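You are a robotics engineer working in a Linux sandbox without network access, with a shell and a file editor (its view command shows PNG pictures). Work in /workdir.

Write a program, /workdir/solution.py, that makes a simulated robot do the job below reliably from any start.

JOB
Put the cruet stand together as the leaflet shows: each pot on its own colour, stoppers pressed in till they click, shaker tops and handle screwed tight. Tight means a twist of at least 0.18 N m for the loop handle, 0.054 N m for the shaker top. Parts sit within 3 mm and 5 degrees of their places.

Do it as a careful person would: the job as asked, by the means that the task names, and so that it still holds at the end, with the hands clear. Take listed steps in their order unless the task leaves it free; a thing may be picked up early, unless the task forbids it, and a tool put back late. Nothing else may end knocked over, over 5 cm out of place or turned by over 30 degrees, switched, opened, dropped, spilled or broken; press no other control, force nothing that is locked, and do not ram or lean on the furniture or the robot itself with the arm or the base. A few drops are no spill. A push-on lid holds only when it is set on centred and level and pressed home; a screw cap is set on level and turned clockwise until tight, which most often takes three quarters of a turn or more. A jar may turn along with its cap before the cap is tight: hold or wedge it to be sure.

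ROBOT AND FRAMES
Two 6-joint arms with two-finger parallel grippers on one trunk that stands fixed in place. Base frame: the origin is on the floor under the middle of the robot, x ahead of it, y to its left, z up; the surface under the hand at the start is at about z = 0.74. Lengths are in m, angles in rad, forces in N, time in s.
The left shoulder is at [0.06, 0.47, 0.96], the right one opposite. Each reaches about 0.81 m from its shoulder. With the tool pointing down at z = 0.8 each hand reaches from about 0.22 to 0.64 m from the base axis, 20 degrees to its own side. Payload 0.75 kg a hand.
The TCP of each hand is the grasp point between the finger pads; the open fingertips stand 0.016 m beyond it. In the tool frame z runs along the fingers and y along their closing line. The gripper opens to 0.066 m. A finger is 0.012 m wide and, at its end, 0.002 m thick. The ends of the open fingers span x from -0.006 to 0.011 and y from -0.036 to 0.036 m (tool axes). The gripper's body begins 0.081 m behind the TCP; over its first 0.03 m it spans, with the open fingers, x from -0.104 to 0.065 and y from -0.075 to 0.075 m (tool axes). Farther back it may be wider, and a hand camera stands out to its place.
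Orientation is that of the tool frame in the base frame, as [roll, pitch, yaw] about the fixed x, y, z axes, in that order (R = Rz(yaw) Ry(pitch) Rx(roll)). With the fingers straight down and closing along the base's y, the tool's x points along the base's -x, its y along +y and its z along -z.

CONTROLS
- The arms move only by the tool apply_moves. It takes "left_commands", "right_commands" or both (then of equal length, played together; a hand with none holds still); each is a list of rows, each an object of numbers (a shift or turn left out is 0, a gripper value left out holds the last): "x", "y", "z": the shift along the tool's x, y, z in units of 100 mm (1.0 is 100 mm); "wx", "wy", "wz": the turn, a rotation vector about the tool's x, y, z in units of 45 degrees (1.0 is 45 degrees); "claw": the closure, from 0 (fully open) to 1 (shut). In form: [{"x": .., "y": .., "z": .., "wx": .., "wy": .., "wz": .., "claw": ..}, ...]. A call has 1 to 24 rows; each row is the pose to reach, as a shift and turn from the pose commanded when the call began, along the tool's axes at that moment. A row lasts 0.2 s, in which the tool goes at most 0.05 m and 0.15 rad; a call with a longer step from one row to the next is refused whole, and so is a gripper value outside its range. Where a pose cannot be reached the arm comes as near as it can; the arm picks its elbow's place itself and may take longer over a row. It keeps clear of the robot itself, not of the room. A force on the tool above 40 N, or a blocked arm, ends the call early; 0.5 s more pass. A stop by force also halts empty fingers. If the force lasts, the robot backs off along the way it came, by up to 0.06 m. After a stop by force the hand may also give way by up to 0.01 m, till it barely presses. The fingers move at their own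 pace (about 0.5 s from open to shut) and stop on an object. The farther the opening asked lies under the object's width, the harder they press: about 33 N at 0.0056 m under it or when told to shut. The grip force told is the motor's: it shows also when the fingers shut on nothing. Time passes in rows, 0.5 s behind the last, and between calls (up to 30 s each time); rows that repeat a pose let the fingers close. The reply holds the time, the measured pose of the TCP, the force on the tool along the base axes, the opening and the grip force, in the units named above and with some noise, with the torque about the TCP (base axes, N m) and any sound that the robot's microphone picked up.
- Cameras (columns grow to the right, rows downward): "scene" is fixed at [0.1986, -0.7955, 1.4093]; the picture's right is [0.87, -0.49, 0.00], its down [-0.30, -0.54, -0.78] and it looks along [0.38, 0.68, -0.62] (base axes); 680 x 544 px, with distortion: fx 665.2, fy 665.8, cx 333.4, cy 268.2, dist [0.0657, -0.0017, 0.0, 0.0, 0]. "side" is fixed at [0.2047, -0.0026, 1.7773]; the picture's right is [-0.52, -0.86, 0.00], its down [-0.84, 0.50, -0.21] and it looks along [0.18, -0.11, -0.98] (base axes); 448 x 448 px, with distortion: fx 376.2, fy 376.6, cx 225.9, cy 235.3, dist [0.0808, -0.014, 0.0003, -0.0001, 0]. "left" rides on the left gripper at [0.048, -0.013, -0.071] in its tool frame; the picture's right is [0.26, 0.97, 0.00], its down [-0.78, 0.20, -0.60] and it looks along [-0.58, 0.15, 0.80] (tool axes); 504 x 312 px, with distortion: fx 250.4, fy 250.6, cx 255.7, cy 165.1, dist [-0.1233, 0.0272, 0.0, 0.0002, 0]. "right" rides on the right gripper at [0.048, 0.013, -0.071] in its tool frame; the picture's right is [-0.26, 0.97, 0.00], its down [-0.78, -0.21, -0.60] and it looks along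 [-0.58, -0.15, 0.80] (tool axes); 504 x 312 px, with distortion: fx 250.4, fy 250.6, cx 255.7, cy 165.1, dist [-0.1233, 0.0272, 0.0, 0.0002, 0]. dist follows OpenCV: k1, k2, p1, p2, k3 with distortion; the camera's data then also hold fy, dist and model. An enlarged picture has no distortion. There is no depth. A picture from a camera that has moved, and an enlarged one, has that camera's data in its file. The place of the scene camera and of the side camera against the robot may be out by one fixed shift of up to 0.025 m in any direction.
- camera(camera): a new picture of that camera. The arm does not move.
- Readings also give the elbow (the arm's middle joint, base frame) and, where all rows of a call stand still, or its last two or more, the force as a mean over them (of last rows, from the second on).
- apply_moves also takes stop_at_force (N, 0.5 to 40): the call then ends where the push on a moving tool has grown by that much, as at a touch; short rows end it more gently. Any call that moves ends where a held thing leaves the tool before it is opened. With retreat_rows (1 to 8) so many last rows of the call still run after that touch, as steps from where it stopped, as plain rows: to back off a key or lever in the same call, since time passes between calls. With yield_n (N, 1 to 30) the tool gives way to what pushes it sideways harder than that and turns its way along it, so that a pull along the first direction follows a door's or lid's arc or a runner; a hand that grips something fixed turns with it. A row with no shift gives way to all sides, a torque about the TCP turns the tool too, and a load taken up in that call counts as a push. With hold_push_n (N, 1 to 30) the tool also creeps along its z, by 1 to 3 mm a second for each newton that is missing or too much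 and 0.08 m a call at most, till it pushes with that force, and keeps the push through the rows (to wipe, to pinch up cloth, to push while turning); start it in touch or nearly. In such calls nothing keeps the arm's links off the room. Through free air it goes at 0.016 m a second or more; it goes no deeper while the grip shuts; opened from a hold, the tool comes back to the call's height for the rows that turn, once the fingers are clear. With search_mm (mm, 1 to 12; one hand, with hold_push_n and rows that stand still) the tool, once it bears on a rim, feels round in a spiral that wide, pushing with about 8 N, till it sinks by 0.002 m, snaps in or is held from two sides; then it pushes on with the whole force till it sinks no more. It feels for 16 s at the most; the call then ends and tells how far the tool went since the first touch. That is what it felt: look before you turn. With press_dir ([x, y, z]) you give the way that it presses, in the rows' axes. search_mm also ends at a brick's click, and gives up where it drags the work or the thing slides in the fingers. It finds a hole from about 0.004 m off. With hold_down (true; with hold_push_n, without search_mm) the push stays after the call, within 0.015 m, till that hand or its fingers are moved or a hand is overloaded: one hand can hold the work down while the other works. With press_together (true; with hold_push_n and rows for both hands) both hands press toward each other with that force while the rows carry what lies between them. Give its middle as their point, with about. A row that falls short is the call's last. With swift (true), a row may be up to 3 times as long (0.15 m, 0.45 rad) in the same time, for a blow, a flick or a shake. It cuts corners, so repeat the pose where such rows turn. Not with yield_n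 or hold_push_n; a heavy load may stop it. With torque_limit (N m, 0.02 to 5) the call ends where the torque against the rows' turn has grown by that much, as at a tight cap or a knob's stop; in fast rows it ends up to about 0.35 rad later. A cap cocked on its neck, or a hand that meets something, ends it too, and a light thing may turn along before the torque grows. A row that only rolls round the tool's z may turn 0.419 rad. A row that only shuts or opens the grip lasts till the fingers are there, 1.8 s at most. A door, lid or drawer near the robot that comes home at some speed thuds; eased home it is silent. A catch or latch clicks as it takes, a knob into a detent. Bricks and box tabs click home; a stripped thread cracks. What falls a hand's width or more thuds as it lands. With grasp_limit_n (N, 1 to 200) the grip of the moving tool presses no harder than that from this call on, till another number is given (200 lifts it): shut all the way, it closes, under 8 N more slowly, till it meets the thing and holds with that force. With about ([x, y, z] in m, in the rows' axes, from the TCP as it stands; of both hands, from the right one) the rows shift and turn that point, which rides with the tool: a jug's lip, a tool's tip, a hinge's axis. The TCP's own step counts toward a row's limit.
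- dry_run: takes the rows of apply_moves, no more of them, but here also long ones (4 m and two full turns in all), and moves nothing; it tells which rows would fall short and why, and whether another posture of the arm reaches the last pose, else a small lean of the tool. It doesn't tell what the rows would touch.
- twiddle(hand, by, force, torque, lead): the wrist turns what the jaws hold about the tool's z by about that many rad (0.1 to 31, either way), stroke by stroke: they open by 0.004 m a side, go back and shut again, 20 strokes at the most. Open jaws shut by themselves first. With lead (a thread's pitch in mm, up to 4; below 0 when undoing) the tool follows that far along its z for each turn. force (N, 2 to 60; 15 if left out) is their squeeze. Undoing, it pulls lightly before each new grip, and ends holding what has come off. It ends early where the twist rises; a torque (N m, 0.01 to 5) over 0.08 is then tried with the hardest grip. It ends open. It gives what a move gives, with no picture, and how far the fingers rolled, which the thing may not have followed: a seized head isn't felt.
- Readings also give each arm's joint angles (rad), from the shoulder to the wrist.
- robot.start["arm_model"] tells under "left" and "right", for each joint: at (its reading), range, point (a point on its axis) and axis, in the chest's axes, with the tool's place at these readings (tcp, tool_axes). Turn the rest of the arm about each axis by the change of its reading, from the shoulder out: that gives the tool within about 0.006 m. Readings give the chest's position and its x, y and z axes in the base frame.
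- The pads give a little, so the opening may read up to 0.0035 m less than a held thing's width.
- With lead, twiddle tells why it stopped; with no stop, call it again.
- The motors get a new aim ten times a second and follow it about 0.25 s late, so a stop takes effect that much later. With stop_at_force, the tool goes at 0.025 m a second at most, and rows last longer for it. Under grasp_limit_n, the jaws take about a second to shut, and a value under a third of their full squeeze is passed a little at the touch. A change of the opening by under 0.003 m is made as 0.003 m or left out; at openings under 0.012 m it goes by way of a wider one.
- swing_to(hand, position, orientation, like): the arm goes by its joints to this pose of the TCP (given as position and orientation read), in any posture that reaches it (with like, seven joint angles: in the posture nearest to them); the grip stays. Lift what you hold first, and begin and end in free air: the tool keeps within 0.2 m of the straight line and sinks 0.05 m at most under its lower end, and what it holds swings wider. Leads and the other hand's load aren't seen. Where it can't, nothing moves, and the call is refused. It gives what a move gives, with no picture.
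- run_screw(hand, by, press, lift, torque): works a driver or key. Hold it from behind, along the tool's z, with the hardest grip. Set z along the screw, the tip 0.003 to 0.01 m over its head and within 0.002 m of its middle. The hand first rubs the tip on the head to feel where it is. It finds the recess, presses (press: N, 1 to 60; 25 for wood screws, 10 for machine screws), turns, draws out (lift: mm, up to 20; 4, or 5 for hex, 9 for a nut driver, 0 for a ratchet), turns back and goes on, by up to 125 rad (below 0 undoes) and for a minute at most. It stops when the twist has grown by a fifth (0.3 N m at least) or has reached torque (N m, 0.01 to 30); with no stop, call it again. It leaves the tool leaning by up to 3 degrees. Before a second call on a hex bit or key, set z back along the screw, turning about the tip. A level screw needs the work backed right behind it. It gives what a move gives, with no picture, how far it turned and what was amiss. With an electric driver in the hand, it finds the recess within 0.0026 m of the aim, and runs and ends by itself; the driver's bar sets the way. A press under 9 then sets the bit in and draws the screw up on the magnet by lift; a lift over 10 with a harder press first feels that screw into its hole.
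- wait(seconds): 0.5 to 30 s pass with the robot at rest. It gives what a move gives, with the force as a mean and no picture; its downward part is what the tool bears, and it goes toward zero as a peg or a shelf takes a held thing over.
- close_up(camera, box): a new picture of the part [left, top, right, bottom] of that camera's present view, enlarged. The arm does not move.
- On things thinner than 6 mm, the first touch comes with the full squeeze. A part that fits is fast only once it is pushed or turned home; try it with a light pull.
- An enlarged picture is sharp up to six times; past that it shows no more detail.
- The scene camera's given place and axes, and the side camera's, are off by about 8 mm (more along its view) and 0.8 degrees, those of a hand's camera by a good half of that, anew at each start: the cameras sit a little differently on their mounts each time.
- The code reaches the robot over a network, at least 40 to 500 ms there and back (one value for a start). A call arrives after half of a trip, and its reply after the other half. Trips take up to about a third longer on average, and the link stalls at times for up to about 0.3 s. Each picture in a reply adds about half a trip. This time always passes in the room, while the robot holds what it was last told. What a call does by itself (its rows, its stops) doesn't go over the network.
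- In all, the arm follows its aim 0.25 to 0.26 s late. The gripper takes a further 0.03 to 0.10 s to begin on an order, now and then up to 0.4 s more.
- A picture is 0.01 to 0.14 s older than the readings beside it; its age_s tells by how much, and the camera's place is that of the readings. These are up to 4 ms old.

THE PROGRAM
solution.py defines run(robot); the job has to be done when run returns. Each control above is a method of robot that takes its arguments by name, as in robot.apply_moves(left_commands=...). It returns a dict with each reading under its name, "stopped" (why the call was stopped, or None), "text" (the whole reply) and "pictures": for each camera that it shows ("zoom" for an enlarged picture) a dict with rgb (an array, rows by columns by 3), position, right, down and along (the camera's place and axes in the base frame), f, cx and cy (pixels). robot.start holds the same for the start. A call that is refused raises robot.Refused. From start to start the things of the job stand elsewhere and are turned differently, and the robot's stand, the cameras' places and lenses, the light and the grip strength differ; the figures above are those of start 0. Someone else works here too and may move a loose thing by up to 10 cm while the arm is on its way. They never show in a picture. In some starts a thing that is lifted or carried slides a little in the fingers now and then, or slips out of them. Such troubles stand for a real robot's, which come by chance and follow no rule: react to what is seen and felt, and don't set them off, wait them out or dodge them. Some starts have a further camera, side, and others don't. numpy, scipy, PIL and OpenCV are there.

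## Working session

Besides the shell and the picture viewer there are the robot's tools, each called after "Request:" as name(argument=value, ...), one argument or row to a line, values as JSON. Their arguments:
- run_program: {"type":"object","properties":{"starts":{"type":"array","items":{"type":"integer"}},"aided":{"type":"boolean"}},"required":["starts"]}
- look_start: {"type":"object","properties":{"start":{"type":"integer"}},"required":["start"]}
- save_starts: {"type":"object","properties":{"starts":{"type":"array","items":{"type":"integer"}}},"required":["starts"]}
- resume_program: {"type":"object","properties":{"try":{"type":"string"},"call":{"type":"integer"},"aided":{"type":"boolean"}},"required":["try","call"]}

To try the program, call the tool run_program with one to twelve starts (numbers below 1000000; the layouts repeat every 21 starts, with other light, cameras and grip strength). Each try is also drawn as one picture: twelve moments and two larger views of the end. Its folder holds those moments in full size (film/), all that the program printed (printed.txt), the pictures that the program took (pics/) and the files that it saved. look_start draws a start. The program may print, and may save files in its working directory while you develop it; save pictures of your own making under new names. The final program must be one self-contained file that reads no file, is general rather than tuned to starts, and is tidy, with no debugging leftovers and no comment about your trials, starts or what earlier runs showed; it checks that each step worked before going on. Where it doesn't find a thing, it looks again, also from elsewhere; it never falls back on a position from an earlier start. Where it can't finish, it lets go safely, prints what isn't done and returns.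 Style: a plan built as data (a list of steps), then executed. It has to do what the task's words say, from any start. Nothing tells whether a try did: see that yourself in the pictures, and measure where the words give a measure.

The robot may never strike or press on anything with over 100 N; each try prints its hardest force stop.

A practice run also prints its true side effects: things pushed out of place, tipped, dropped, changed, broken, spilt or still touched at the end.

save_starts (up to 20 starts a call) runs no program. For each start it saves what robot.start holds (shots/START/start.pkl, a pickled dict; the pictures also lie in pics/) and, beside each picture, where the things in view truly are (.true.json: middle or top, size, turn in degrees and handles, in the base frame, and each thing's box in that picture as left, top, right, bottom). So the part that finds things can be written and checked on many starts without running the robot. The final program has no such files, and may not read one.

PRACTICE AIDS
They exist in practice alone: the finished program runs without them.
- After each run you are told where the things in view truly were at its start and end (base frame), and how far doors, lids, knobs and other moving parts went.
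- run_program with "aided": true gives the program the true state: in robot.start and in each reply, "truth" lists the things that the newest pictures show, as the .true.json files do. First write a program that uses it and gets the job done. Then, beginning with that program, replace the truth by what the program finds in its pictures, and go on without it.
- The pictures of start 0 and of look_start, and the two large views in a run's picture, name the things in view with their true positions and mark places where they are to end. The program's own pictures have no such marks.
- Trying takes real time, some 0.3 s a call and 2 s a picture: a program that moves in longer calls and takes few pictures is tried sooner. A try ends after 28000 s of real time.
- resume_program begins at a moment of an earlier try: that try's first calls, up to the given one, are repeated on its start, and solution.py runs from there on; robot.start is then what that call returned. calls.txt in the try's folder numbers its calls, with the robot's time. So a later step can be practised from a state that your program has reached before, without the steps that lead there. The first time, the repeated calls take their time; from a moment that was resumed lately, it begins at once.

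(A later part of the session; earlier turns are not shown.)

```bash
cd /workdir && cat src/c_shape.py src/d_view.py
```

```text
from b_arm import *


# -------------------------------------------------------------------- shapes

def thinned(rows, count):
    """About count of the rows, evenly spread but with no regular stride."""
    return rows[np.arange(len(rows)) * 0.618034 % 1 * len(rows) < count]


class Shape:
    """Turned pieces, each a profile of (radius, height) in mm that runs from the foot outward and up.

    A piece is (profile, frame, creases): creases lists the corners that show as a line."""

    def __init__(self, *pieces, lines=(), solids=(), step=1.6):
        self.shiny, self.round, self.flat = False, len(pieces) == 1, len(pieces) > 2
        rows, cones = [], []
        for profile, frame, creases in pieces:
            profile = np.array(profile, float)
            run = np.diff(profile, axis=0)
            normal = unit(run[:, ::-1] * (1, -1))
            closed = np.allclose(profile[0], profile[-1])
            for i, ((r, z), (dr, dz)) in enumerate(zip(profile, run)):
                cones.append(np.r_[frame[:3, 3], frame[:3, 2], np.array([r, z, dr, dz]) * MM])
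                convex = run[i - 1, 0] * dz - run[i - 1, 1] * dr > 0
                if r > 0 and (i or closed) and (convex or i in creases):
                    a = np.linspace(0, 2 * np.pi, int(2 * np.pi * r / step) + 6, endpoint=False)
                    rows.append(self.edge(frame, a, (r, z), None, normal[i - 1], normal[i], 0, i in creases))
                if normal[i, 0] > 0.05:
                    count = int(round(np.hypot(dr, dz) / step))
                    for t in (np.arange(count) + 0.5) / max(count, 1):
                        rows.append(self.edge(frame, np.arange(48) * np.pi / 24, profile[i] + t * run[i],
                                              unit(run[i]), normal[i], normal[i], np.pi / 48, False))
        for a, b in np.array(lines, float).reshape(-1, 2, 3):
            points = np.linspace(a, b, int(np.linalg.norm(b - a) / step) + 2)[1:-1] * MM
            rows.append(np.hstack([points, np.tile(np.r_[unit(b - a), EZ, EZ, 2], (len(points), 1))]))
        rows = np.vstack(rows)
        self.points, self.tangents, self.faces = rows[:, :3], rows[:, 3:6], rows[:, 6:12].reshape(-1, 2, 3)
        self.crease, self.ruled = rows[:, 12] > 0, rows[:, 12] > 1
        self.levels = (self.faces * self.points[:, None]).sum(2)
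        self.cones = np.array(cones)
        self.middle = EZ * (self.points[:, 2].min() + self.points[:, 2].max()) / 2
        self.radius = np.linalg.norm(self.points - self.middle, axis=1).max()
        walls = self.cones[self.cones[:, 9] > 1.1 * MM]
        self.solids = np.vstack([walls, np.reshape(solids, (-1, 10))])
        self.skin = self.points[np.unique(np.round(self.points / (self.radius / 6)), axis=0, return_index=True)[1]]
        inward = np.where(self.ruled[:, None], self.middle - self.points, -self.faces.sum(1))
        self.core = thinned(self.points + min(4 * MM, self.radius / 5) * unit(inward), 24)

    @staticmethod
    def edge(frame, a, at, along, before, after, half, crease):
        def swept(v, angle):
            return np.stack([v[0] * np.cos(angle), v[0] * np.sin(angle), v[1] + 0 * angle], 1) @ frame[:3, :3].T
        tangent = swept((1, 0), a + np.pi / 2) if along is None else swept(along, a)
        return np.hstack([swept(at, a) * MM + frame[:3, 3], tangent, swept(before, a - half),
                          swept(after, a + half), np.full((len(a), 1), crease)])

    def outline(self, eye, up):
        """Points and tangents of the edges that show from eye, in the shape's own frame."""
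        facing = self.faces @ eye - self.levels
        front = facing > 0
        marked = (front[:, 0] != front[:, 1]) | (self.crease & front.any(1))
        if self.shiny:
            # Where polished metal mirrors the table it hardly shows; what shows is the part that mirrors the room.
            bright = front & (2 * facing * (self.faces @ up) > ((eye - self.points) @ up)[:, None])
            marked = (bright[:, 0] != bright[:, 1]) | self.ruled
        pick = thinned(np.flatnonzero(marked), 600)
        pick = pick[~self.hides(eye, self.points[pick] + 0.15 * MM * unit(self.faces[pick].sum(1)))]
        return self.points[pick], self.tangents[pick]

    def rests(self):
        """The poses in which the shape can stay put on the table, with its middle over the origin."""
        if self.flat:
            return [np.eye(4)]
        section = (self.points - self.middle)[:, ::2]
        hull, poses = section[ConvexHull(section).vertices], []
        for a, b in zip(hull, np.roll(hull, 1, 0)):
            along = unit(b - a)
            down = unit(a - (a @ along) * along)
            if down[0] > -1e-3 and a @ along < -2 * MM and b @ along > 2 * MM:
                poses.append(pose((0, 0, a @ down), EY * np.arctan2(down[0], -down[1])) @ pose(-self.middle))
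        return sorted(poses, key=lean)

    def polished(self):
        twin = copy.copy(self)
        twin.shiny = True
        return twin

    def hides(self, eye, points):
        length = np.linalg.norm(points - eye, axis=1)[:, None]
        ray = (points - eye) / length
        start, axis = eye - self.cones[:, :3], self.cones[:, 3:6]
        r0, z0, dr, dz = self.cones[:, 6:].T
        height, climb = (start * axis).sum(1), ray @ axis.T
        u0, u1 = r0 * dz + dr * (height - z0), dr * climb
        rr, rd, dd = (start ** 2).sum(1) - height ** 2, ray @ start.T - height * climb, 1 - climb ** 2
        a, b, c = dz ** 2 * dd - u1 ** 2, dz ** 2 * rd - u0 * u1, dz ** 2 * rr - u0 ** 2
        flat = np.abs(dz) < 1e-9
        square = np.where(flat, 0, b * b - a * c)
        hit = np.zeros(len(points), bool)
        for sign in (1, -1):
            t = (sign * np.sqrt(np.abs(square)) - b) / np.where(np.abs(a) < 1e-20, 1e-20, a)
            r, z = np.sqrt(np.abs(rr + 2 * t * rd + t * t * dd)) - r0, height + t * climb - z0
            share = (r * dr + z * dz) / (dr * dr + dz * dz)
            hit |= ((square >= 0) & (t > 0) & (t < length - 0.5 * MM) & (np.abs(share - 0.5) <= 0.5)
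                    & (np.abs(r * dz - z * dr) < 1e-8)).any(1)
        return hit


def piece(profile, creases=(), at=(0, 0, 0), turn=(0, 0, 0)):
    return profile, pose(np.array(at) * MM, turn), creases


def rod(start, end, radius):
    way = np.subtract(end, start)
    return np.r_[np.array(start) * MM, unit(way), radius * MM, 0, 0, np.linalg.norm(way) * MM]


def around(index, radius=56.0):
    return radius * np.cos(index * np.pi / 3), radius * np.sin(index * np.pi / 3), 0


def finger_skin():
    """Points round a finger, in the tool frame and counted from its pad."""
    sections = np.array([(-75, -27, 36, 9, 35), (-57, -27, 39, 8, 32), (-48, -25, 30, 8, 29), (-34, -20, 24.5, 6, 22),
                         (-8, -10.5, 15, 4, 11), (16, -4, 7.5, 1.5, 2.5)])
    points = []
    for z in np.r_[-75:-8:9, -8:17:4]:
        back, front, inner, outer = (np.interp(z, sections[:, 0], column) for column in sections.T[1:])
        across = np.interp((0, 0.1, 0.3, 0.55, 0.8, 0.98, 1), (0, 1), (back, front))
        points += [(x, y, z) for x, y in zip(across, np.r_[inner, outer * np.array([0.7, 1, 1, 1, 0.75]), 1.5])]
    return np.array(points) * MM


FINGER_SKIN = finger_skin()
# The finger as the camera sees it: two convex pieces between three rings of corners.
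FINGER_RINGS = np.array([[(-5, 0, 16), (-3, 2.5, 16), (8, 2.5, 16), (7, 0, 16)],
                         [(-12, 2, -14), (-8, 12, -14), (14, 17, -14), (16, 1, -14)],
                         [(-25, 6, -52), (-20, 29, -52), (24, 34, -52), (28, 8, -52)]]) * MM
FINGER_FACES = [ConvexHull(np.vstack(FINGER_RINGS[k:k + 2])).equations for k in range(2)]
WELLS = ('brown', 'green', 'white', 'yellow', 'black', 'red')
WELL_RADIUS = (22.2, 22.2, 19.2, 19.2, 19.2, 22.2)
LOOP_HEIGHT = 117.2
BOARD = np.array([(99.8, 25.8, 9.5), (-99.8, 25.8, 9.5), (-99.8, -25.8, 9.5), (99.8, -25.8, 9.5)])
TUBE = np.stack([21 + 4.4 * np.cos(np.arange(21) * np.pi / 10), 4.4 * np.sin(np.arange(21) * np.pi / 10)], 1).round(9)
SHAPES = {
    'base': Shape(piece([(0, 0), (85.45, 0), (85.45, 11), (84.45, 12), (0, 12)]),
                  piece([(4, 12), (4, 73), (3, 74), (0, 74)]),
                  *[piece([(r + 1.4, 16), (r + 0.1, 14), (0, 14)], (1,), around(i)) for i, r in enumerate(WELL_RADIUS)],
                  step=2.5),
    'gallery': Shape(piece([(0, 0), (10.5, 0), (10.5, 19.2), (9.7, 20), (5.4, 20), (4.6, 19.2), (4.6, 2)], (5,)),
                     *[piece([(r + 0.3, 0), (r + 2.65, 0), (r + 2.65, 7.3), (r + 2.45, 7.5), (r + 0.9, 7.5),
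                              (r + 0.3, 6.9), (r + 0.3, 0)], (), around(i)) for i, r in enumerate(WELL_RADIUS)],
                     lines=[carry(spin(EZ, i * np.pi / 3), np.array([(10, y, 7), (53 - r, y, 7)]))
                            for i, r in enumerate(WELL_RADIUS) for y in (-2.8, 2.8)],
                     solids=[rod((0, 0, 3.5), np.add(around(i, 36), (0, 0, 3.5)), 3.5) for i in range(6)], step=2.5),
    'collar': Shape(piece([(0, 0), (9.15, 0), (10, 0.85), (10, 29.15), (9.15, 30), (5.9, 30), (4.6, 28.7), (4.6, 2)],
                          (3, 6)), step=1.2),
    'cruet': Shape(piece([(0, 0), (20.3, 0), (21.1, 0.8), (21.1, 69), (10.95, 91.6), (10.95, 107.4), (10.35, 108),
                          (8, 108), (7.1, 107.1), (7.1, 80)], (8,))),
    'shaker': Shape(piece([(0, 0), (16.9, 0), (18.1, 1.2), (18.1, 51.8), (17.2, 52.6), (14.3, 52.6), (14.3, 60),
                           (13.3, 61), (11.4, 61), (11.1, 60.7), (11.1, 30)], (9,))),
    'crock': Shape(piece([(0, 0), (17.1, 0), (18.1, 1), (18.1, 51.7), (17.8, 52), (15.5, 52), (14.75, 51.25),
                          (14.75, 4)], (6,))),
    'liner': Shape(piece([(0, 0), (12.85, 0), (14.1, 1.25), (14.1, 42), (18, 42), (18, 50.6), (17.6, 51), (12.15, 51),
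                          (11, 49.85), (11, 4)], (8,))),
    'lid': Shape(piece([(0, 0), (10.2, 0), (10.2, 6.4), (18.1, 6.4), (18.1, 8.9), (5.3, 11), (7.1, 14.3), (7.1, 23.4),
                        (3.7, 27), (0, 27)]), step=1.2),
    'top': Shape(piece([(0, 0), (18.05, 0), (18.05, 10.15), (15.6, 16.4), (10.1, 20), (0, 20)], (3, 4)), step=1.2),
    'stopper': Shape(piece([(0, 0), (4.9, 0), (6.35, 1.45), (6.35, 11.1), (9.75, 11.1), (10.45, 11.8), (10.45, 14.1),
                            (9.75, 14.8), (7.1, 14.8), (10, 20.1), (10, 30.1), (6.2, 35), (0, 35)]), step=1),
    'handle': Shape(piece([(0, 0), (12, 0), (12.2, 0.2), (12.2, 4.8), (12, 5), (8.5, 5), (6.55, 96.9), (0, 96.9)]),
                    piece(TUBE, (), (0, 0, LOOP_HEIGHT), EY * np.pi / 2),
                    solids=[rod((-4, 0, LOOP_HEIGHT), (4, 0, LOOP_HEIGHT), 22)]),
    'rest': Shape(*[piece([(10.9, 9.5), (10.9, 22), (7, 22), (7, 9.5)], (1, 2), (x, 0, 0)) for x in (-24, 26, 76)],
                  piece([(3.8, 9.5), (3.8, 29.5), (0, 29.5)], (), (-76.2, 0, 0)),
                  lines=np.stack([BOARD, np.roll(BOARD, 1, 0)], 1), step=2.5,
                  solids=[rod((-100, y, 5), (100, y, 5), 5.5) for y in np.linspace(-21.5, 21.5, 6)]),
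}
from c_shape import *


# -------------------------------------------------------------------- vision

class View:
    """A hand camera's picture, with the joint readings and finger gap it was taken at."""

    def __init__(self, picture, arm, reading=None):
        self.arm, self.gap = arm, arm.gap + 1.5 * MM * bool(arm.load)
        self.rgb = picture['rgb']
        self.number = getattr(arm.robot, 'n', 0)  # dev
        self.size = np.array(self.rgb.shape[1::-1])
        self.focal = np.array([picture['f'], picture.get('fy', picture['f'])])
        self.centre = np.array([picture['cx'], picture['cy']])
        self.bend = np.array(picture.get('dist', (0, 0))[:2])
        told = camera_frame(picture) @ np.linalg.inv(arm.told_mount)
        self.reading = refine(SHOULDER[arm.side], arm.reading, told) if reading is None else reading
        self.refresh()

    def refresh(self):
        self.tool = self.arm.place(self.reading + self.arm.offset)
        self.frame = self.tool @ self.arm.mount
        self.eye = self.frame[:3, 3]
        self.veil = self.finger_depths()
        return self

    def finger_depths(self):
        """For each 4 x 4 block of pixels, how far off the finger is that shows there; infinite where none does."""
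        flat = straight = (np.dstack(np.meshgrid(*(np.arange(2, n + 3, 4) for n in self.size))) - self.centre) / self.focal
        for _ in range(4):
            r2 = (straight ** 2).sum(-1, keepdims=True)
            straight = flat / (1 + self.bend[0] * r2 + self.bend[1] * r2 ** 2)
        mount, depths = self.arm.mount, np.full(flat.shape[:2], np.inf)
        rays = unit(np.dstack([straight, np.ones(depths.shape)])).reshape(-1, 3) @ mount[:3, :3].T
        for mirror in ((1, 1, 1), (1, -1, 1)):
            for faces in FINGER_FACES:
                ahead = 0.3 * MM - faces @ np.append(mount[:3, 3] * mirror - self.gap / 2 * EY, 1)
                pace = (faces[:, :3] * mirror / ahead[:, None]).astype(np.float32) @ rays.T.astype(np.float32)
                enter, leave = pace[ahead < 0].min(0, initial=9e9), pace[ahead > 0].max(0, initial=0)
                depths = np.minimum(depths, np.where(enter > leave, 1 / np.maximum(enter, 1e-9), np.inf).reshape(depths.shape))
        return ndimage.minimum_filter(depths, 3)

    def project(self, points):
        q = (points - self.eye) @ self.frame[:3, :3]
        flat = q[..., :2] / np.maximum(q[..., 2:], 0.2 * np.abs(q[..., :2]).sum(-1, keepdims=True) + 1e-6)
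        r2 = np.minimum((flat ** 2).sum(-1, keepdims=True), 2)
        return flat * (1 + self.bend[0] * r2 + self.bend[1] * r2 ** 2) * self.focal + self.centre

    def pixel(self, point):
        """The length that a pixel spans at this point."""
        return max((point - self.eye) @ self.frame[:3, 2], 0.02) / self.focal[0]

    def clear(self, uv, border=3, depth=np.inf):
        """Which pixels lie in the picture, with no finger nearer than depth."""
        cell = np.clip(uv, 0, self.size - 1).astype(int) // 4
        inside = ((uv >= border) & (uv < self.size - 1 - border)).all(-1)
        return inside & (self.veil[cell[..., 1], cell[..., 0]] >= depth)

    def shows(self, points):
        return self.clear(self.project(points), depth=np.linalg.norm(points - self.eye, axis=-1))

    @functools.lru_cache(40)
    def tones(self, shiny):
        """The picture with colour stressed over brightness; for polished metal, hardly anything but colour."""
        if shiny:
            mix = np.array([(-260, 350, -90), (-50, -50, 100), (3, 3, 3)], np.float32)
            return cv2.transform(np.log(cv2.GaussianBlur(self.rgb.astype(np.float32), (0, 0), 0.6) + 20), mix)
        return cv2.transform(self.rgb.astype(np.float32), 2 * np.eye(3) - 1.4 / 3)

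    def tints(self):
        """A blurred picture of red over green, blue over green, and brightness, as logarithms."""
        soft = np.log(cv2.GaussianBlur(self.rgb.astype(np.float32), (0, 0), self.focal[0] / 160) + 12)
< truncated lines 255-297 >
...(cv2.transform(a * b, np.ones((1, 3))) for a, b in ((gx, gx), (gy, gy), (gx, gy)))
    return np.dstack([xx - yy, 2 * xy]) / (xx + yy + 40)[..., None]


def slide(view, shape, poses, doubt, reach, others=()):
    """Shift each pose's outline over the picture by up to reach; returns (score, pose), best first."""
    middle = carry(poses[0], shape.middle[None])
    pixel = view.pixel(middle[0])
    scale = min(1, pixel / max(0.6 * MM, shape.radius / 60))
    size, shift = int(shape.radius / pixel * scale * 1.35) + 4, int(reach / pixel * scale) + 1
    origin = view.project(middle)[0]
    line = np.arange(-size - shift, size + shift + 1) / scale
    grid = np.dstack(np.meshgrid(line, line)) + origin
    patch = sample(cv2.GaussianBlur(view.tones(shape.shiny), (0, 0), 0.45 / scale), grid)
    nearest = np.linalg.norm(carry(poses[0], shape.skin) - view.eye, axis=1).min()
    clear = view.clear(grid, depth=nearest).astype(np.float32)
    field = cv2.GaussianBlur(edge_field(patch) * clear[..., None], (0, 0), 0.8)
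    lever = np.hstack([np.eye(3), np.cross(np.eye(3), shape.middle).T])
    play = poses[0][:3, :3] @ lever @ doubt @ lever.T @ poses[0][:3, :3].T
    J = (view.project(middle + 1e-5 * np.eye(3)) - origin).T / 1e-5
    lift = play @ J.T @ np.linalg.inv(J @ play @ J.T + 1e-3 * np.eye(2))
    found = []
    for T in poses:
        points, tangents = view.outline(shape, T, others)
        whole = len(points)
        if nearest < 0.11:
            points, tangents = (rows[view.shows(carry(T, points))] for rows in (points, tangents))
        if len(points) < 12:
            continue
        uv, normal = view.trace(T, points, tangents)
        col, row = np.clip(np.round((uv - origin) * scale).astype(int) + size, 0, 2 * size).T
        stencil, angle = np.zeros((2 * size + 1, 2 * size + 1, 3), np.float32), 2 * heading(normal)
        np.add.at(stencil, (row, col), np.stack([np.cos(angle), np.sin(angle), 1 + 0 * angle], 1))
        shown = cv2.matchTemplate(clear, stencil[..., 2].copy(), cv2.TM_CCORR)
        score = cv2.matchTemplate(field, stencil[..., :2].copy(), cv2.TM_CCORR) / (0.7 * shown + 0.3 * whole)
        _, best, _, where = cv2.minMaxLoc(score)
        want = view.project(carry(T, shape.middle[None]))[0] + (np.array(where) - shift) / scale
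        for _ in range(3):
            T = pose(lift @ (want - view.project(carry(T, shape.middle[None]))[0])) @ T
        found.append((best, T))
    return sorted(found, key=lambda entry: -entry[0])


def nearest_edges(image, uv, normal, reach, blur):
    """Distance along each normal to the most likely edge, and how clear that edge is (0 to 1)."""
    pace = blur / 2
    t = np.arange(-int(reach / pace) - 6, int(reach / pace) + 7) * pace
    tangent = normal[:, ::-1] * (1, -1)
    across = uv[:, None] + normal[:, None] * t[:, None]
    left, middle, right = (sample(image, across + tangent[:, None] * k * blur) for k in (-1.5, 0, 1.5))
    slope = ndimage.gaussian_filter1d((left + middle + right) / 3, 1.6, axis=1, order=1) * 2
    askew = np.linalg.norm(ndimage.gaussian_filter1d(right - left, 1.6, axis=1), axis=2) / 3
    strength = np.linalg.norm(slope, axis=2)
    inner = strength[:, 1:-1]
    peak = (inner > strength[:, :-2]) & (inner >= strength[:, 2:]) & (np.abs(t[1:-1]) <= reach)
    clarity = inner ** 2 / (inner ** 2 + 2 * askew[:, 1:-1] ** 2 + 12)
    merit = peak * clarity * inner ** 0.4 * np.exp(-(t[1:-1] / reach) ** 2)
    rows, best = np.arange(len(uv)), merit.argmax(1)
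    a, b, c = (strength[rows, best + k] for k in range(3))
    offset = t[best + 1] + pace * np.clip(0.5 * (a - c) / np.minimum(a - 2 * b + c, -1e-6), -0.5, 0.5)
    return offset, (peak * clarity)[rows, best]


class Fit:
    """A shape's pose drawn onto the edges of a picture, held near a prior with the given covariance."""

    def __init__(self, view, shape, T, doubt, others=(), prior=None, reach=2.5 * MM):
        prior, image, firmness = T if prior is None else prior, view.tones(shape.shiny), np.linalg.inv(doubt)
        pixel = view.pixel(carry(T, shape.middle[None])[0])
        blur, finest = max(1, 0.22 * MM / pixel), max(2.2, 0.55 * MM / pixel)
        self.view, self.pose, self.support, self.share = view, T, 0, 0
        self.weight, self.pull = np.zeros((6, 6)), np.zeros(6)
        for turn, span in enumerate(np.geomspace(max(reach / pixel, finest), finest, 6)):
            if turn % 3 == 0:
                points, tangents = view.outline(shape, T)
                free = view.unhidden(carry(T, points), others)
            uv, normal = view.trace(T, points, tangents)
            use = free & view.shows(carry(T, points))
            if use.sum() < 12:
                return
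            offset, clarity = nearest_edges(image, uv[use], normal[use], span, blur)
            J = np.einsum('nij,ni->nj', view.motion(T, points[use]), normal[use])
            noise = (span / 3) ** 2 * max(1, use.sum() / 40)
            change, drift = np.zeros(6), gap_between(prior, T)
            for _ in range(4):
                weight = clarity / (1 + ((offset - J @ change) / (0.45 * span)) ** 2) ** 2 / noise
                normal_matrix, pull = J.T * weight @ J, J.T * weight @ offset
                change = np.linalg.solve(normal_matrix + firmness, pull - firmness @ drift)
            T = T @ nudge(change)
        self.pose, self.weight, self.pull = T, normal_matrix, pull - normal_matrix @ change
        self.share = use.mean()
        self.support = np.mean(clarity * np.exp(-((offset - J @ change) / (0.7 * finest)) ** 2))
        self.detail = points[use], uv[use], normal[use], offset - J @ change, weight * noise, J


def triangulate(views, shape, T, doubt, others, reaches=(4 * MM, 2 * MM)):
    """The pose that suits several pictures at once, and how well their edges support it."""
    prior = T
    for reach in reaches:
        firmness = np.linalg.inv(doubt)
        pull = firmness @ gap_between(T, prior)
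        for fit in [Fit(view, shape, T, doubt, others, prior, reach) for view in views]:
            soften = np.linalg.inv(np.eye(6) + fit.weight * np.repeat([0.6 * MM, 0.4 * DEG], 3) ** 2)
            firmness = firmness + soften @ fit.weight
            pull = pull + soften @ (fit.weight @ gap_between(T, fit.pose) + fit.pull)
        T = T @ nudge(np.linalg.solve(firmness, pull))
    checks = [Fit(view, shape, T, np.diag(np.repeat([0.5 * MM, 0.3 * DEG], 3) ** 2), others, None, MM) for view in views]
    shown = sum(fit.share for fit in checks)
    return T, sum(fit.support * fit.share for fit in checks) / (shown + 0.2)


TINTS = {'green': (-0.32, -0.36, -0.25), 'brown': (0.31, -0.22, -0.6), 'red': (0.8, -0.1, -0.75),
         'yellow': (0.2, -0.78, -0.15), 'blue': (-0.13, 0.44, -0.9), 'white': (0.02, -0.05, 0.1),
         'black': (0.01, -0.05, -0.9), 'metal': (0.01, -0.06, 0), 'wood': (0.28, -0.42, -0.1)}


def tinted(views, points, colour):
    """How well the pictures agree (0 to 1) that these points lie in something of this colour."""
    usual = np.array(TINTS[colour])
    firmness = np.linalg.inv(np.diag([0.07, 0.08, 0.3]) ** 2 + np.outer(usual, usual) * 0.3 ** 2)
    total, weight = 0, 0.02
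    for view in views:
        off = sample(view.tints, view.project(points).reshape(1, -1, 2)).reshape(points.shape) - usual
        merit = view.merit(points)
        total, weight = total + merit * np.exp(-(off @ firmness * off).sum(-1) / 8), weight + merit
    return total / weight


class Atlas:
    """Pictures laid together onto level planes, where the edges that truly lie at that height add up."""

    def __init__(self, views, cell=2 * MM):
        self.views, self.cell, self.layers = views, cell, {}
        coarse = [np.arange(low, high, 8 * cell) for low, high in ((0.17, 0.84), (-0.66, 0.72))]
        self.grid = np.stack(np.meshgrid(*coarse, TABLE, indexing='ij'), -1)[:, :, 0]
        self.corner = self.grid[0, 0] - (3.5 * cell, 3.5 * cell, 0)

    def layer(self, height):
        if height not in self.layers:
            total = np.zeros((8 * self.grid.shape[0], 8 * self.grid.shape[1], 3), np.float32)
            for view in self.views:
                points = self.grid + height * EZ
                merit = view.merit(points).astype(np.float32)
                if merit.max() > 0.03:
                    part = ndimage.find_objects(ndimage.binary_dilation(merit > 0.03).astype(int))[0]
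                    uv, merit = (cv2.resize(a[part], None, fx=8, fy=8) for a in (view.project(points), merit))
                    blur = 0.4 * self.cell / view.pixel(points[part].mean((0, 1)))
                    field = edge_field(sample(cv2.GaussianBlur(view.tones(False), (0, 0), blur), uv))
                    weight = (merit * view.clear(uv, 4))[..., None]
                    total[tuple(slice(8 * s.start, 8 * s.stop) for s in part)] += np.dstack([field * weight, weight])
            self.layers[height] = cv2.GaussianBlur(total[..., :2] / (total[..., 2:] + 0.15), (0, 0), 0.7)
        return self.layers[height]

    def peaks(self, shape, poses, count):
        """Shift each pose over the table; returns the best scores and poses, one for each place."""
        size, best, which = int(shape.radius / self.cell) + 2, -1, 0
        for index, T in enumerate(poses):
            points, tangents = shape.outline((10 * EZ - T[:3, 3]) @ T[:3, :3], T[2, :3])
            points, angle = carry(T, points), -2 * heading(tangents @ T[:3, :3].T)
            cells, score = np.round(points[:, :2] / self.cell).astype(int) + size, 0
            steps = np.round(4 * np.log(points[:, 2].clip(6 * MM) + 0.012))
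            for step in np.unique(steps):
                own, stencil = steps == step, np.zeros((2 * size + 1, 2 * size + 1, 2), np.float32)
                np.add.at(stencil, tuple(cells[own].T), np.stack([np.cos(angle[own]), np.sin(angle[own])], 1))
                if own.mean() > 0.08:
                    field = self.layer(round(points[own, 2].mean() / 0.004) * 0.004)
                    field = cv2.copyMakeBorder(field, *[size] * 4, cv2.BORDER_CONSTANT)
                    score = score + cv2.matchTemplate(field, stencil, cv2.TM_CCORR) / len(points)
            best, which = np.maximum(best, score), np.where(score > best, index, which)
        cells = np.argwhere(best == cv2.dilate(best, np.ones((9, 9))))
        cells = cells[np.argsort(-best[tuple(cells.T)])[:count]]
        shifts = self.corner + np.pad(cells * self.cell, ((0, 0), (0, 1)))
        return best[tuple(cells.T)], pose(shifts) @ np.array(poses)[which[tuple(cells.T)]]


# --------------------------------------------------------------- calibration

class Spot:
    """Where a thing lies, for as long as it is not moved."""

    def __init__(self, T, spread):
        self.pose, self.prior, self.spread = T, T, np.array(spread, float)
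        self.doubt = np.diag(self.spread ** 2)


class Rig:
    """Joint offsets, camera mounts and all spots, solved together from every fit so far."""

    def __init__(self, arms):
        self.arms, self.sights = arms, []
        # Errors that turn the hand leave the TCP nearly in place, so some of them go together.
        ties = np.eye(15)
        ties[0, 3], ties[6, [1, 2, 4]], ties[7, 3], ties[8, [1, 2]] = 0.315, (-0.18, -0.35, -0.2), 0.04, -0.26
        spread = np.r_[np.array([0.15, 0.3, 0.4, 3.5, 2.5, 3.5]) * DEG, np.array([1.3, 1.7, 1.4, 4, 4, 7]) * MM,
                       [0.35 * DEG] * 3]
        self.prior = np.kron(np.eye(2), ties.T / spread ** 2 @ ties)
        self.doubt = np.linalg.inv(self.prior)

    def add(self, spot, fit):
        view = fit.view
        floor = np.repeat([0.15 * MM + 0.0006 * np.linalg.norm(fit.pose[:3, 3] - view.eye), 0.15 * DEG], 3)
        soften = np.linalg.inv(np.eye(6) + fit.weight * floor ** 2)
        weight = soften @ fit.weight
        shift = np.linalg.solve(fit.weight + np.diag(np.repeat([0.02, 0.3], 3) ** -2.), fit.pull)
        self.sights.append((spot, view.arm.side, view.reading, np.linalg.inv(view.frame) @ fit.pose, weight, shift))

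    def solve(self, rounds=2):
        spots = list({id(sight[0]): sight[0] for sight in self.sights}.values())
        index = np.array([spots.index(sight[0]) for sight in self.sights])
        sides, readings, seen, weights, shifts = (np.array([sight[k] for sight in self.sights]) for k in range(1, 6))
        poses, priors = np.array([s.pose for s in spots]), np.array([s.prior for s in spots])
        firmness = np.array([s.spread for s in spots]) ** -2.
        for _ in range(rounds):
            J, miss = np.zeros((len(index), 6, 30)), np.zeros((len(index), 6))
            for k, arm in enumerate(self.arms):
                own = np.flatnonzero(sides == arm.side)
                if len(own):
                    tool, axes, points = forward(arm.shoulder, readings[own] + arm.offset)
                    camera, T = tool @ arm.mount, poses[index[own]]
                    lens = np.swapaxes(camera[:, :3, :3], 1, 2)
                    turn = np.concatenate([axes, 0 * lens, 0 * lens, lens], 1)
                    pivot = np.concatenate([points, np.repeat(camera[:, None, :3, 3], 9, 1)], 1)
                    move = np.cross(turn, T[:, None, :3, 3] - pivot)
                    move[:, 6:9], move[:, 9:12] = np.eye(3), lens
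                    twist = np.concatenate([move @ T[:, :3, :3], turn @ T[:, :3, :3]], 2)
                    J[own, :, 15 * k:15 * k + 15] = -np.swapaxes(twist, 1, 2)
                    miss[own] = gap_between(camera @ seen[own], T) - shifts[own]
            errors, drift = np.concatenate([arm.errors for arm in self.arms]), gap_between(priors, poses)
            trust = np.ones(len(index))
            for _ in range(5):
                W = weights * trust[:, None, None]
                WJ, Wm = W @ J, np.einsum('nij,nj->ni', W, miss)
                own, link, pull = firmness[:, :, None] * np.eye(6), np.zeros((len(spots), 6, 30)), firmness * drift
                for total, terms in ((own, W), (link, WJ), (pull, Wm)):
                    np.add.at(total, index, terms)
                own = np.linalg.inv(own)
                through = (own @ link).reshape(-1, 30)
                self.doubt = np.linalg.inv(J.reshape(-1, 30).T @ WJ.reshape(-1, 30) + self.prior
                                           - link.reshape(-1, 30).T @ through)
                change = -self.doubt @ (J.reshape(-1, 30).T @ Wm.ravel() + self.prior @ errors
                                        - through.T @ pull.ravel())
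                moves = -np.einsum('nij,nj->ni', own, pull + link @ change)
                left = miss + J @ change + moves[index]
                self.misfit = np.einsum('ni,nij,nj->n', left, weights, left)
                trust = 1 / (1 + self.misfit / 10)
            poses = poses @ nudge(moves)
            for arm, part in zip(self.arms, change.reshape(2, -1)):
                arm.errors += part
        for spot, T, doubt in zip(spots, poses, own):
            spot.pose, spot.doubt = T, doubt
```

```bash
cd /workdir && sed -n 68,122p src/d_view.py; cat src/e_plan.py
```

```text
            return cv2.transform(np.log(cv2.GaussianBlur(self.rgb.astype(np.float32), (0, 0), 0.6) + 20), mix)
        return cv2.transform(self.rgb.astype(np.float32), 2 * np.eye(3) - 1.4 / 3)

    def tints(self):
        """A blurred picture of red over green, blue over green, and brightness, as logarithms."""
        soft = np.log(cv2.GaussianBlur(self.rgb.astype(np.float32), (0, 0), self.focal[0] / 160) + 12)
        red, green, blue = cv2.split(soft)
        return np.dstack([red - green, blue - green, green - np.median(green[::4, ::4][np.isinf(self.veil[:len(green[::4]), :len(green[0, ::4])])])])

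    def merit(self, points):
        """How well the points are seen: best from near by and from above, and not at all behind a finger."""
        rays = points - self.eye
        return self.clear(self.project(points), 5) * (rays[..., 2] / (rays ** 2).sum(-1)) ** 2 * self.focal[0] / 5e3

    def unhidden(self, points, others):
        free = np.ones(len(points), bool)
        for shape, T in others:
            rays, middle = unit(points - self.eye), carry(T, shape.middle[None])[0] - self.eye
            near = np.flatnonzero(free & (middle @ middle - (rays @ middle) ** 2 < shape.radius ** 2))
            if len(near):
                back = np.linalg.inv(T)
                free[near] = ~shape.hides(carry(back, self.eye[None])[0], carry(back, points[near]))
        return free

    def outline(self, shape, T, others=()):
        points, tangents = shape.outline((self.eye - T[:3, 3]) @ T[:3, :3], T[2, :3])
        free = self.unhidden(carry(T, points), others)
        return points[free], tangents[free]

    def trace(self, T, points, tangents):
        """Pixels and edge normals of an outline."""
        uv = self.project(carry(T, points))
        return uv, unit(self.project(carry(T, points + 0.1 * MM * tangents)) - uv)[:, ::-1] * (1, -1)

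    def motion(self, T, points):
        """How the points' pixels move with the six freedoms of T."""
        moved = carry(T @ nudge(np.eye(6) * 1e-5), points)
        return np.moveaxis(self.project(moved) - self.project(carry(T, points)), 0, -1) / 1e-5


def sample(image, uv):
    return cv2.remap(image, uv.astype(np.float32), None, cv2.INTER_LINEAR, borderMode=cv2.BORDER_REPLICATE)


def edge_field(image):
    """Each pixel's edge direction as a doubled angle, of length near 1 on a clear edge."""
    smooth = cv2.GaussianBlur(image.astype(np.float32), (0, 0), 0.8)
    gx, gy = cv2.Sobel(smooth, -1, 1, 0, scale=1 / 8), cv2.Sobel(smooth, -1, 0, 1, scale=1 / 8)
    xx, yy, xy = (cv2.transform(a * b, np.ones((1, 3))) for a, b in ((gx, gx), (gy, gy), (gx, gy)))
    return np.dstack([xx - yy, 2 * xy]) / (xx + yy + 40)[..., None]


def slide(view, shape, poses, doubt, reach, others=()):
    """Shift each pose's outline over the picture by up to reach; returns (score, pose), best first."""
from d_view import *


# ------------------------------------------------------------------ planning

class Thing:
    """A part of the kit or of its surroundings; pose is None while it is not known where it is."""

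    def __init__(self, name, kind, colour):
        self.name, self.kind, self.colour, self.shape = name, kind, colour, SHAPES[kind]
        self.pose = None
        self.doubtful = self.fitted = self.fast = False
        self.host = self.guide = self.socket = self.entry = None

    @property
    def seat(self):
        """Where the thing belongs on its host."""
        return self.host.pose @ pose(self.socket)

    @property
    def mouth(self):
        """Where the thing is when, on its way down, it first meets its guide."""
        return self.guide.pose @ pose((*self.socket[:2], self.entry + (self.seat - self.guide.pose)[2, 3]))

    @property
    def middle(self):
        return carry(self.pose, self.shape.middle[None])[0]

    @property
    def skin(self):
        return carry(self.pose, self.shape.skin)


def block(xs, ys, zs):
    return np.stack(np.meshgrid(xs, ys, zs), -1).reshape(-1, 3) * MM


BODY_SKIN = np.vstack([block((-19, 19), np.linspace(-75, 75, 9), (-76, -110)),
                       block((0,), np.linspace(-66, 66, 8), (-76,)),
                       block((38, 62), (-22, 0, 22), (-68, -100)),
                       block((-104, -83, -62, -41), (-24, 0, 24), (-81,)),
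                       block((-104,), (-24, 24), (-105, -130)),
                       block((-40, 40), (-40, 40), (-135, -170, -210))])
TRUNK = rod((0, 0, 0), (0, 0, 1500), 150)


def hand_skin(gap):
    """Points on the gripper, and the distance that each is to keep."""
    finger = FINGER_SKIN + (0, gap / 2, 0)
    points = np.vstack([finger, finger * (1, -1, 1), BODY_SKIN])
    return points, np.interp(points[:, 2], (-0.1, -0.06, 0.01), (0.008, 0.002, 0))


def solids_of(shape, T):
    return np.hstack([carry(T, shape.solids[:, :3]), shape.solids[:, 3:6] @ T[:3, :3].T, shape.solids[:, 6:]])


def room(points, keep, solids, horizon=0.04):
    """For each set of points (sets x points x 3), how far it stays from the solids, up to horizon."""
    flat = points.reshape(-1, 3)
    free = np.full(len(flat), horizon)
    for start, axis, (r0, z0, dr, dz) in zip(solids[:, :3], solids[:, 3:6], solids[:, 6:]):
        middle, extent = start + axis * (z0 + dz / 2), np.abs(axis) * dz / 2 + max(r0, r0 + dr) + horizon
        near = np.flatnonzero(np.abs(flat[:, 0] - middle[0]) < extent[0])
        near = near[(np.abs(flat[near, 1:] - middle[1:]) < extent[1:]).all(1)]
        if len(near):
            away = flat[near] - middle
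            z = away @ axis
            side = np.sqrt(np.abs((away * away).sum(1) - z * z)) - r0 - dr * np.clip(z / dz + 0.5, 0, 1)
            end = np.abs(z) - dz / 2
            distance = np.where((side > 0) & (end > 0), np.hypot(side, end), np.maximum(side, end))
            free[near] = np.minimum(free[near], distance)
    return (free.reshape(points.shape[:-1]) - keep).min(-1)


def ease(q):
    """How far the joints are from their limits, from a stretched elbow and from a straight wrist."""
    limits = np.minimum(q - JOINT_LOW, JOINT_HIGH - q).min(-1)
    return np.minimum(limits, np.minimum(q[..., 2] - 0.45, q[..., 4] - 0.2))


class Space:
    """What a hand has to keep clear of: solids, and a ground that rises wherever nothing is known."""

    def __init__(self, solids, ground):
        self.solids, self.ground = solids, ground

    def headroom(self, points, keep):
        return (points[..., 2] - self.ground(points) - keep).min(-1)


def burden(arm, tools, gap, space, rise=0.03):
    """Cost of standing at each of these tool poses; infinite where the arm cannot or the hand would touch."""
    q = arm.solve(tools)
    margin = np.minimum(ease(q), ease(arm.solve(raised(tools, rise))))
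    cost = np.full(margin.shape, np.inf)
    able = margin > 0
    skin, keep = hand_skin(gap)
    able[able] = space.headroom(carry(tools[able], skin), 2 * keep) > 0.8 * MM
    clearance = room(carry(tools[able], skin), keep, space.solids, 0.025)
    cost[able] = np.where(clearance > 0, 3 * np.exp(-margin[able] / 0.15) + 3 * np.exp(-np.abs(clearance) / 0.003)
                          + 0.05 * q[able][..., 3] ** 2 + 0.02 * q[able][..., 5] ** 2, np.inf)
    return cost


def route(arm, goal, space, load=np.zeros((0, 3))):
    """Joint angles that lead from where the arm is to goal, up, over and down again."""
    skin, keep = hand_skin(arm.gap)
    skin, keep = np.vstack([skin, load]), np.r_[keep, np.zeros(len(load))]

    def clearance(points):
        return np.minimum(room(points, keep, space.solids), space.headroom(points, keep))

    def ladder(q):
        rungs = [q]
        for above in arm.solve(raised(arm.place(q), np.arange(1, 6) * 0.028)):
            if ease(above) < -0.05 or np.abs(above - rungs[-1]).max() > 0.5:
                break
            rungs.append(above)
        return rungs + [rungs[-1] - (0, 0.1 * k, 0, 0, 0, 0) for k in range(1, 8)]

    up, down = ladder(arm.q), ladder(goal)
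    for i, j in sorted(np.ndindex(len(up), len(down)), key=lambda pair: sum(pair) + 0.2 * abs(pair[0] - pair[1])):
        ends = carry(arm.place([up[i], down[j]]), skin)
        length = max(np.linalg.norm(ends[1] - ends[0], axis=1).max(), 0.15 * np.abs(up[i] - down[j]).max())
        if ends[..., 2].min() < TABLE + min(0.115, 0.6 * length) or clearance(ends).min() <= 0:
            continue
        share = np.linspace(0, 1, int(length / 0.012) + 3)
        wanted = np.minimum(0.022, (clearance(ends) + 0.5 * length * np.stack([share, 1 - share], 1)).min(1) - 2 * MM)
        if (clearance(carry(arm.place(up[i] + share[:, None] * (down[j] - up[i])), skin)) > wanted).all():
            return np.array(up[1:i + 1] + down[j::-1])
    raise Trouble('there is no free way for the %s arm' % arm.side)
```

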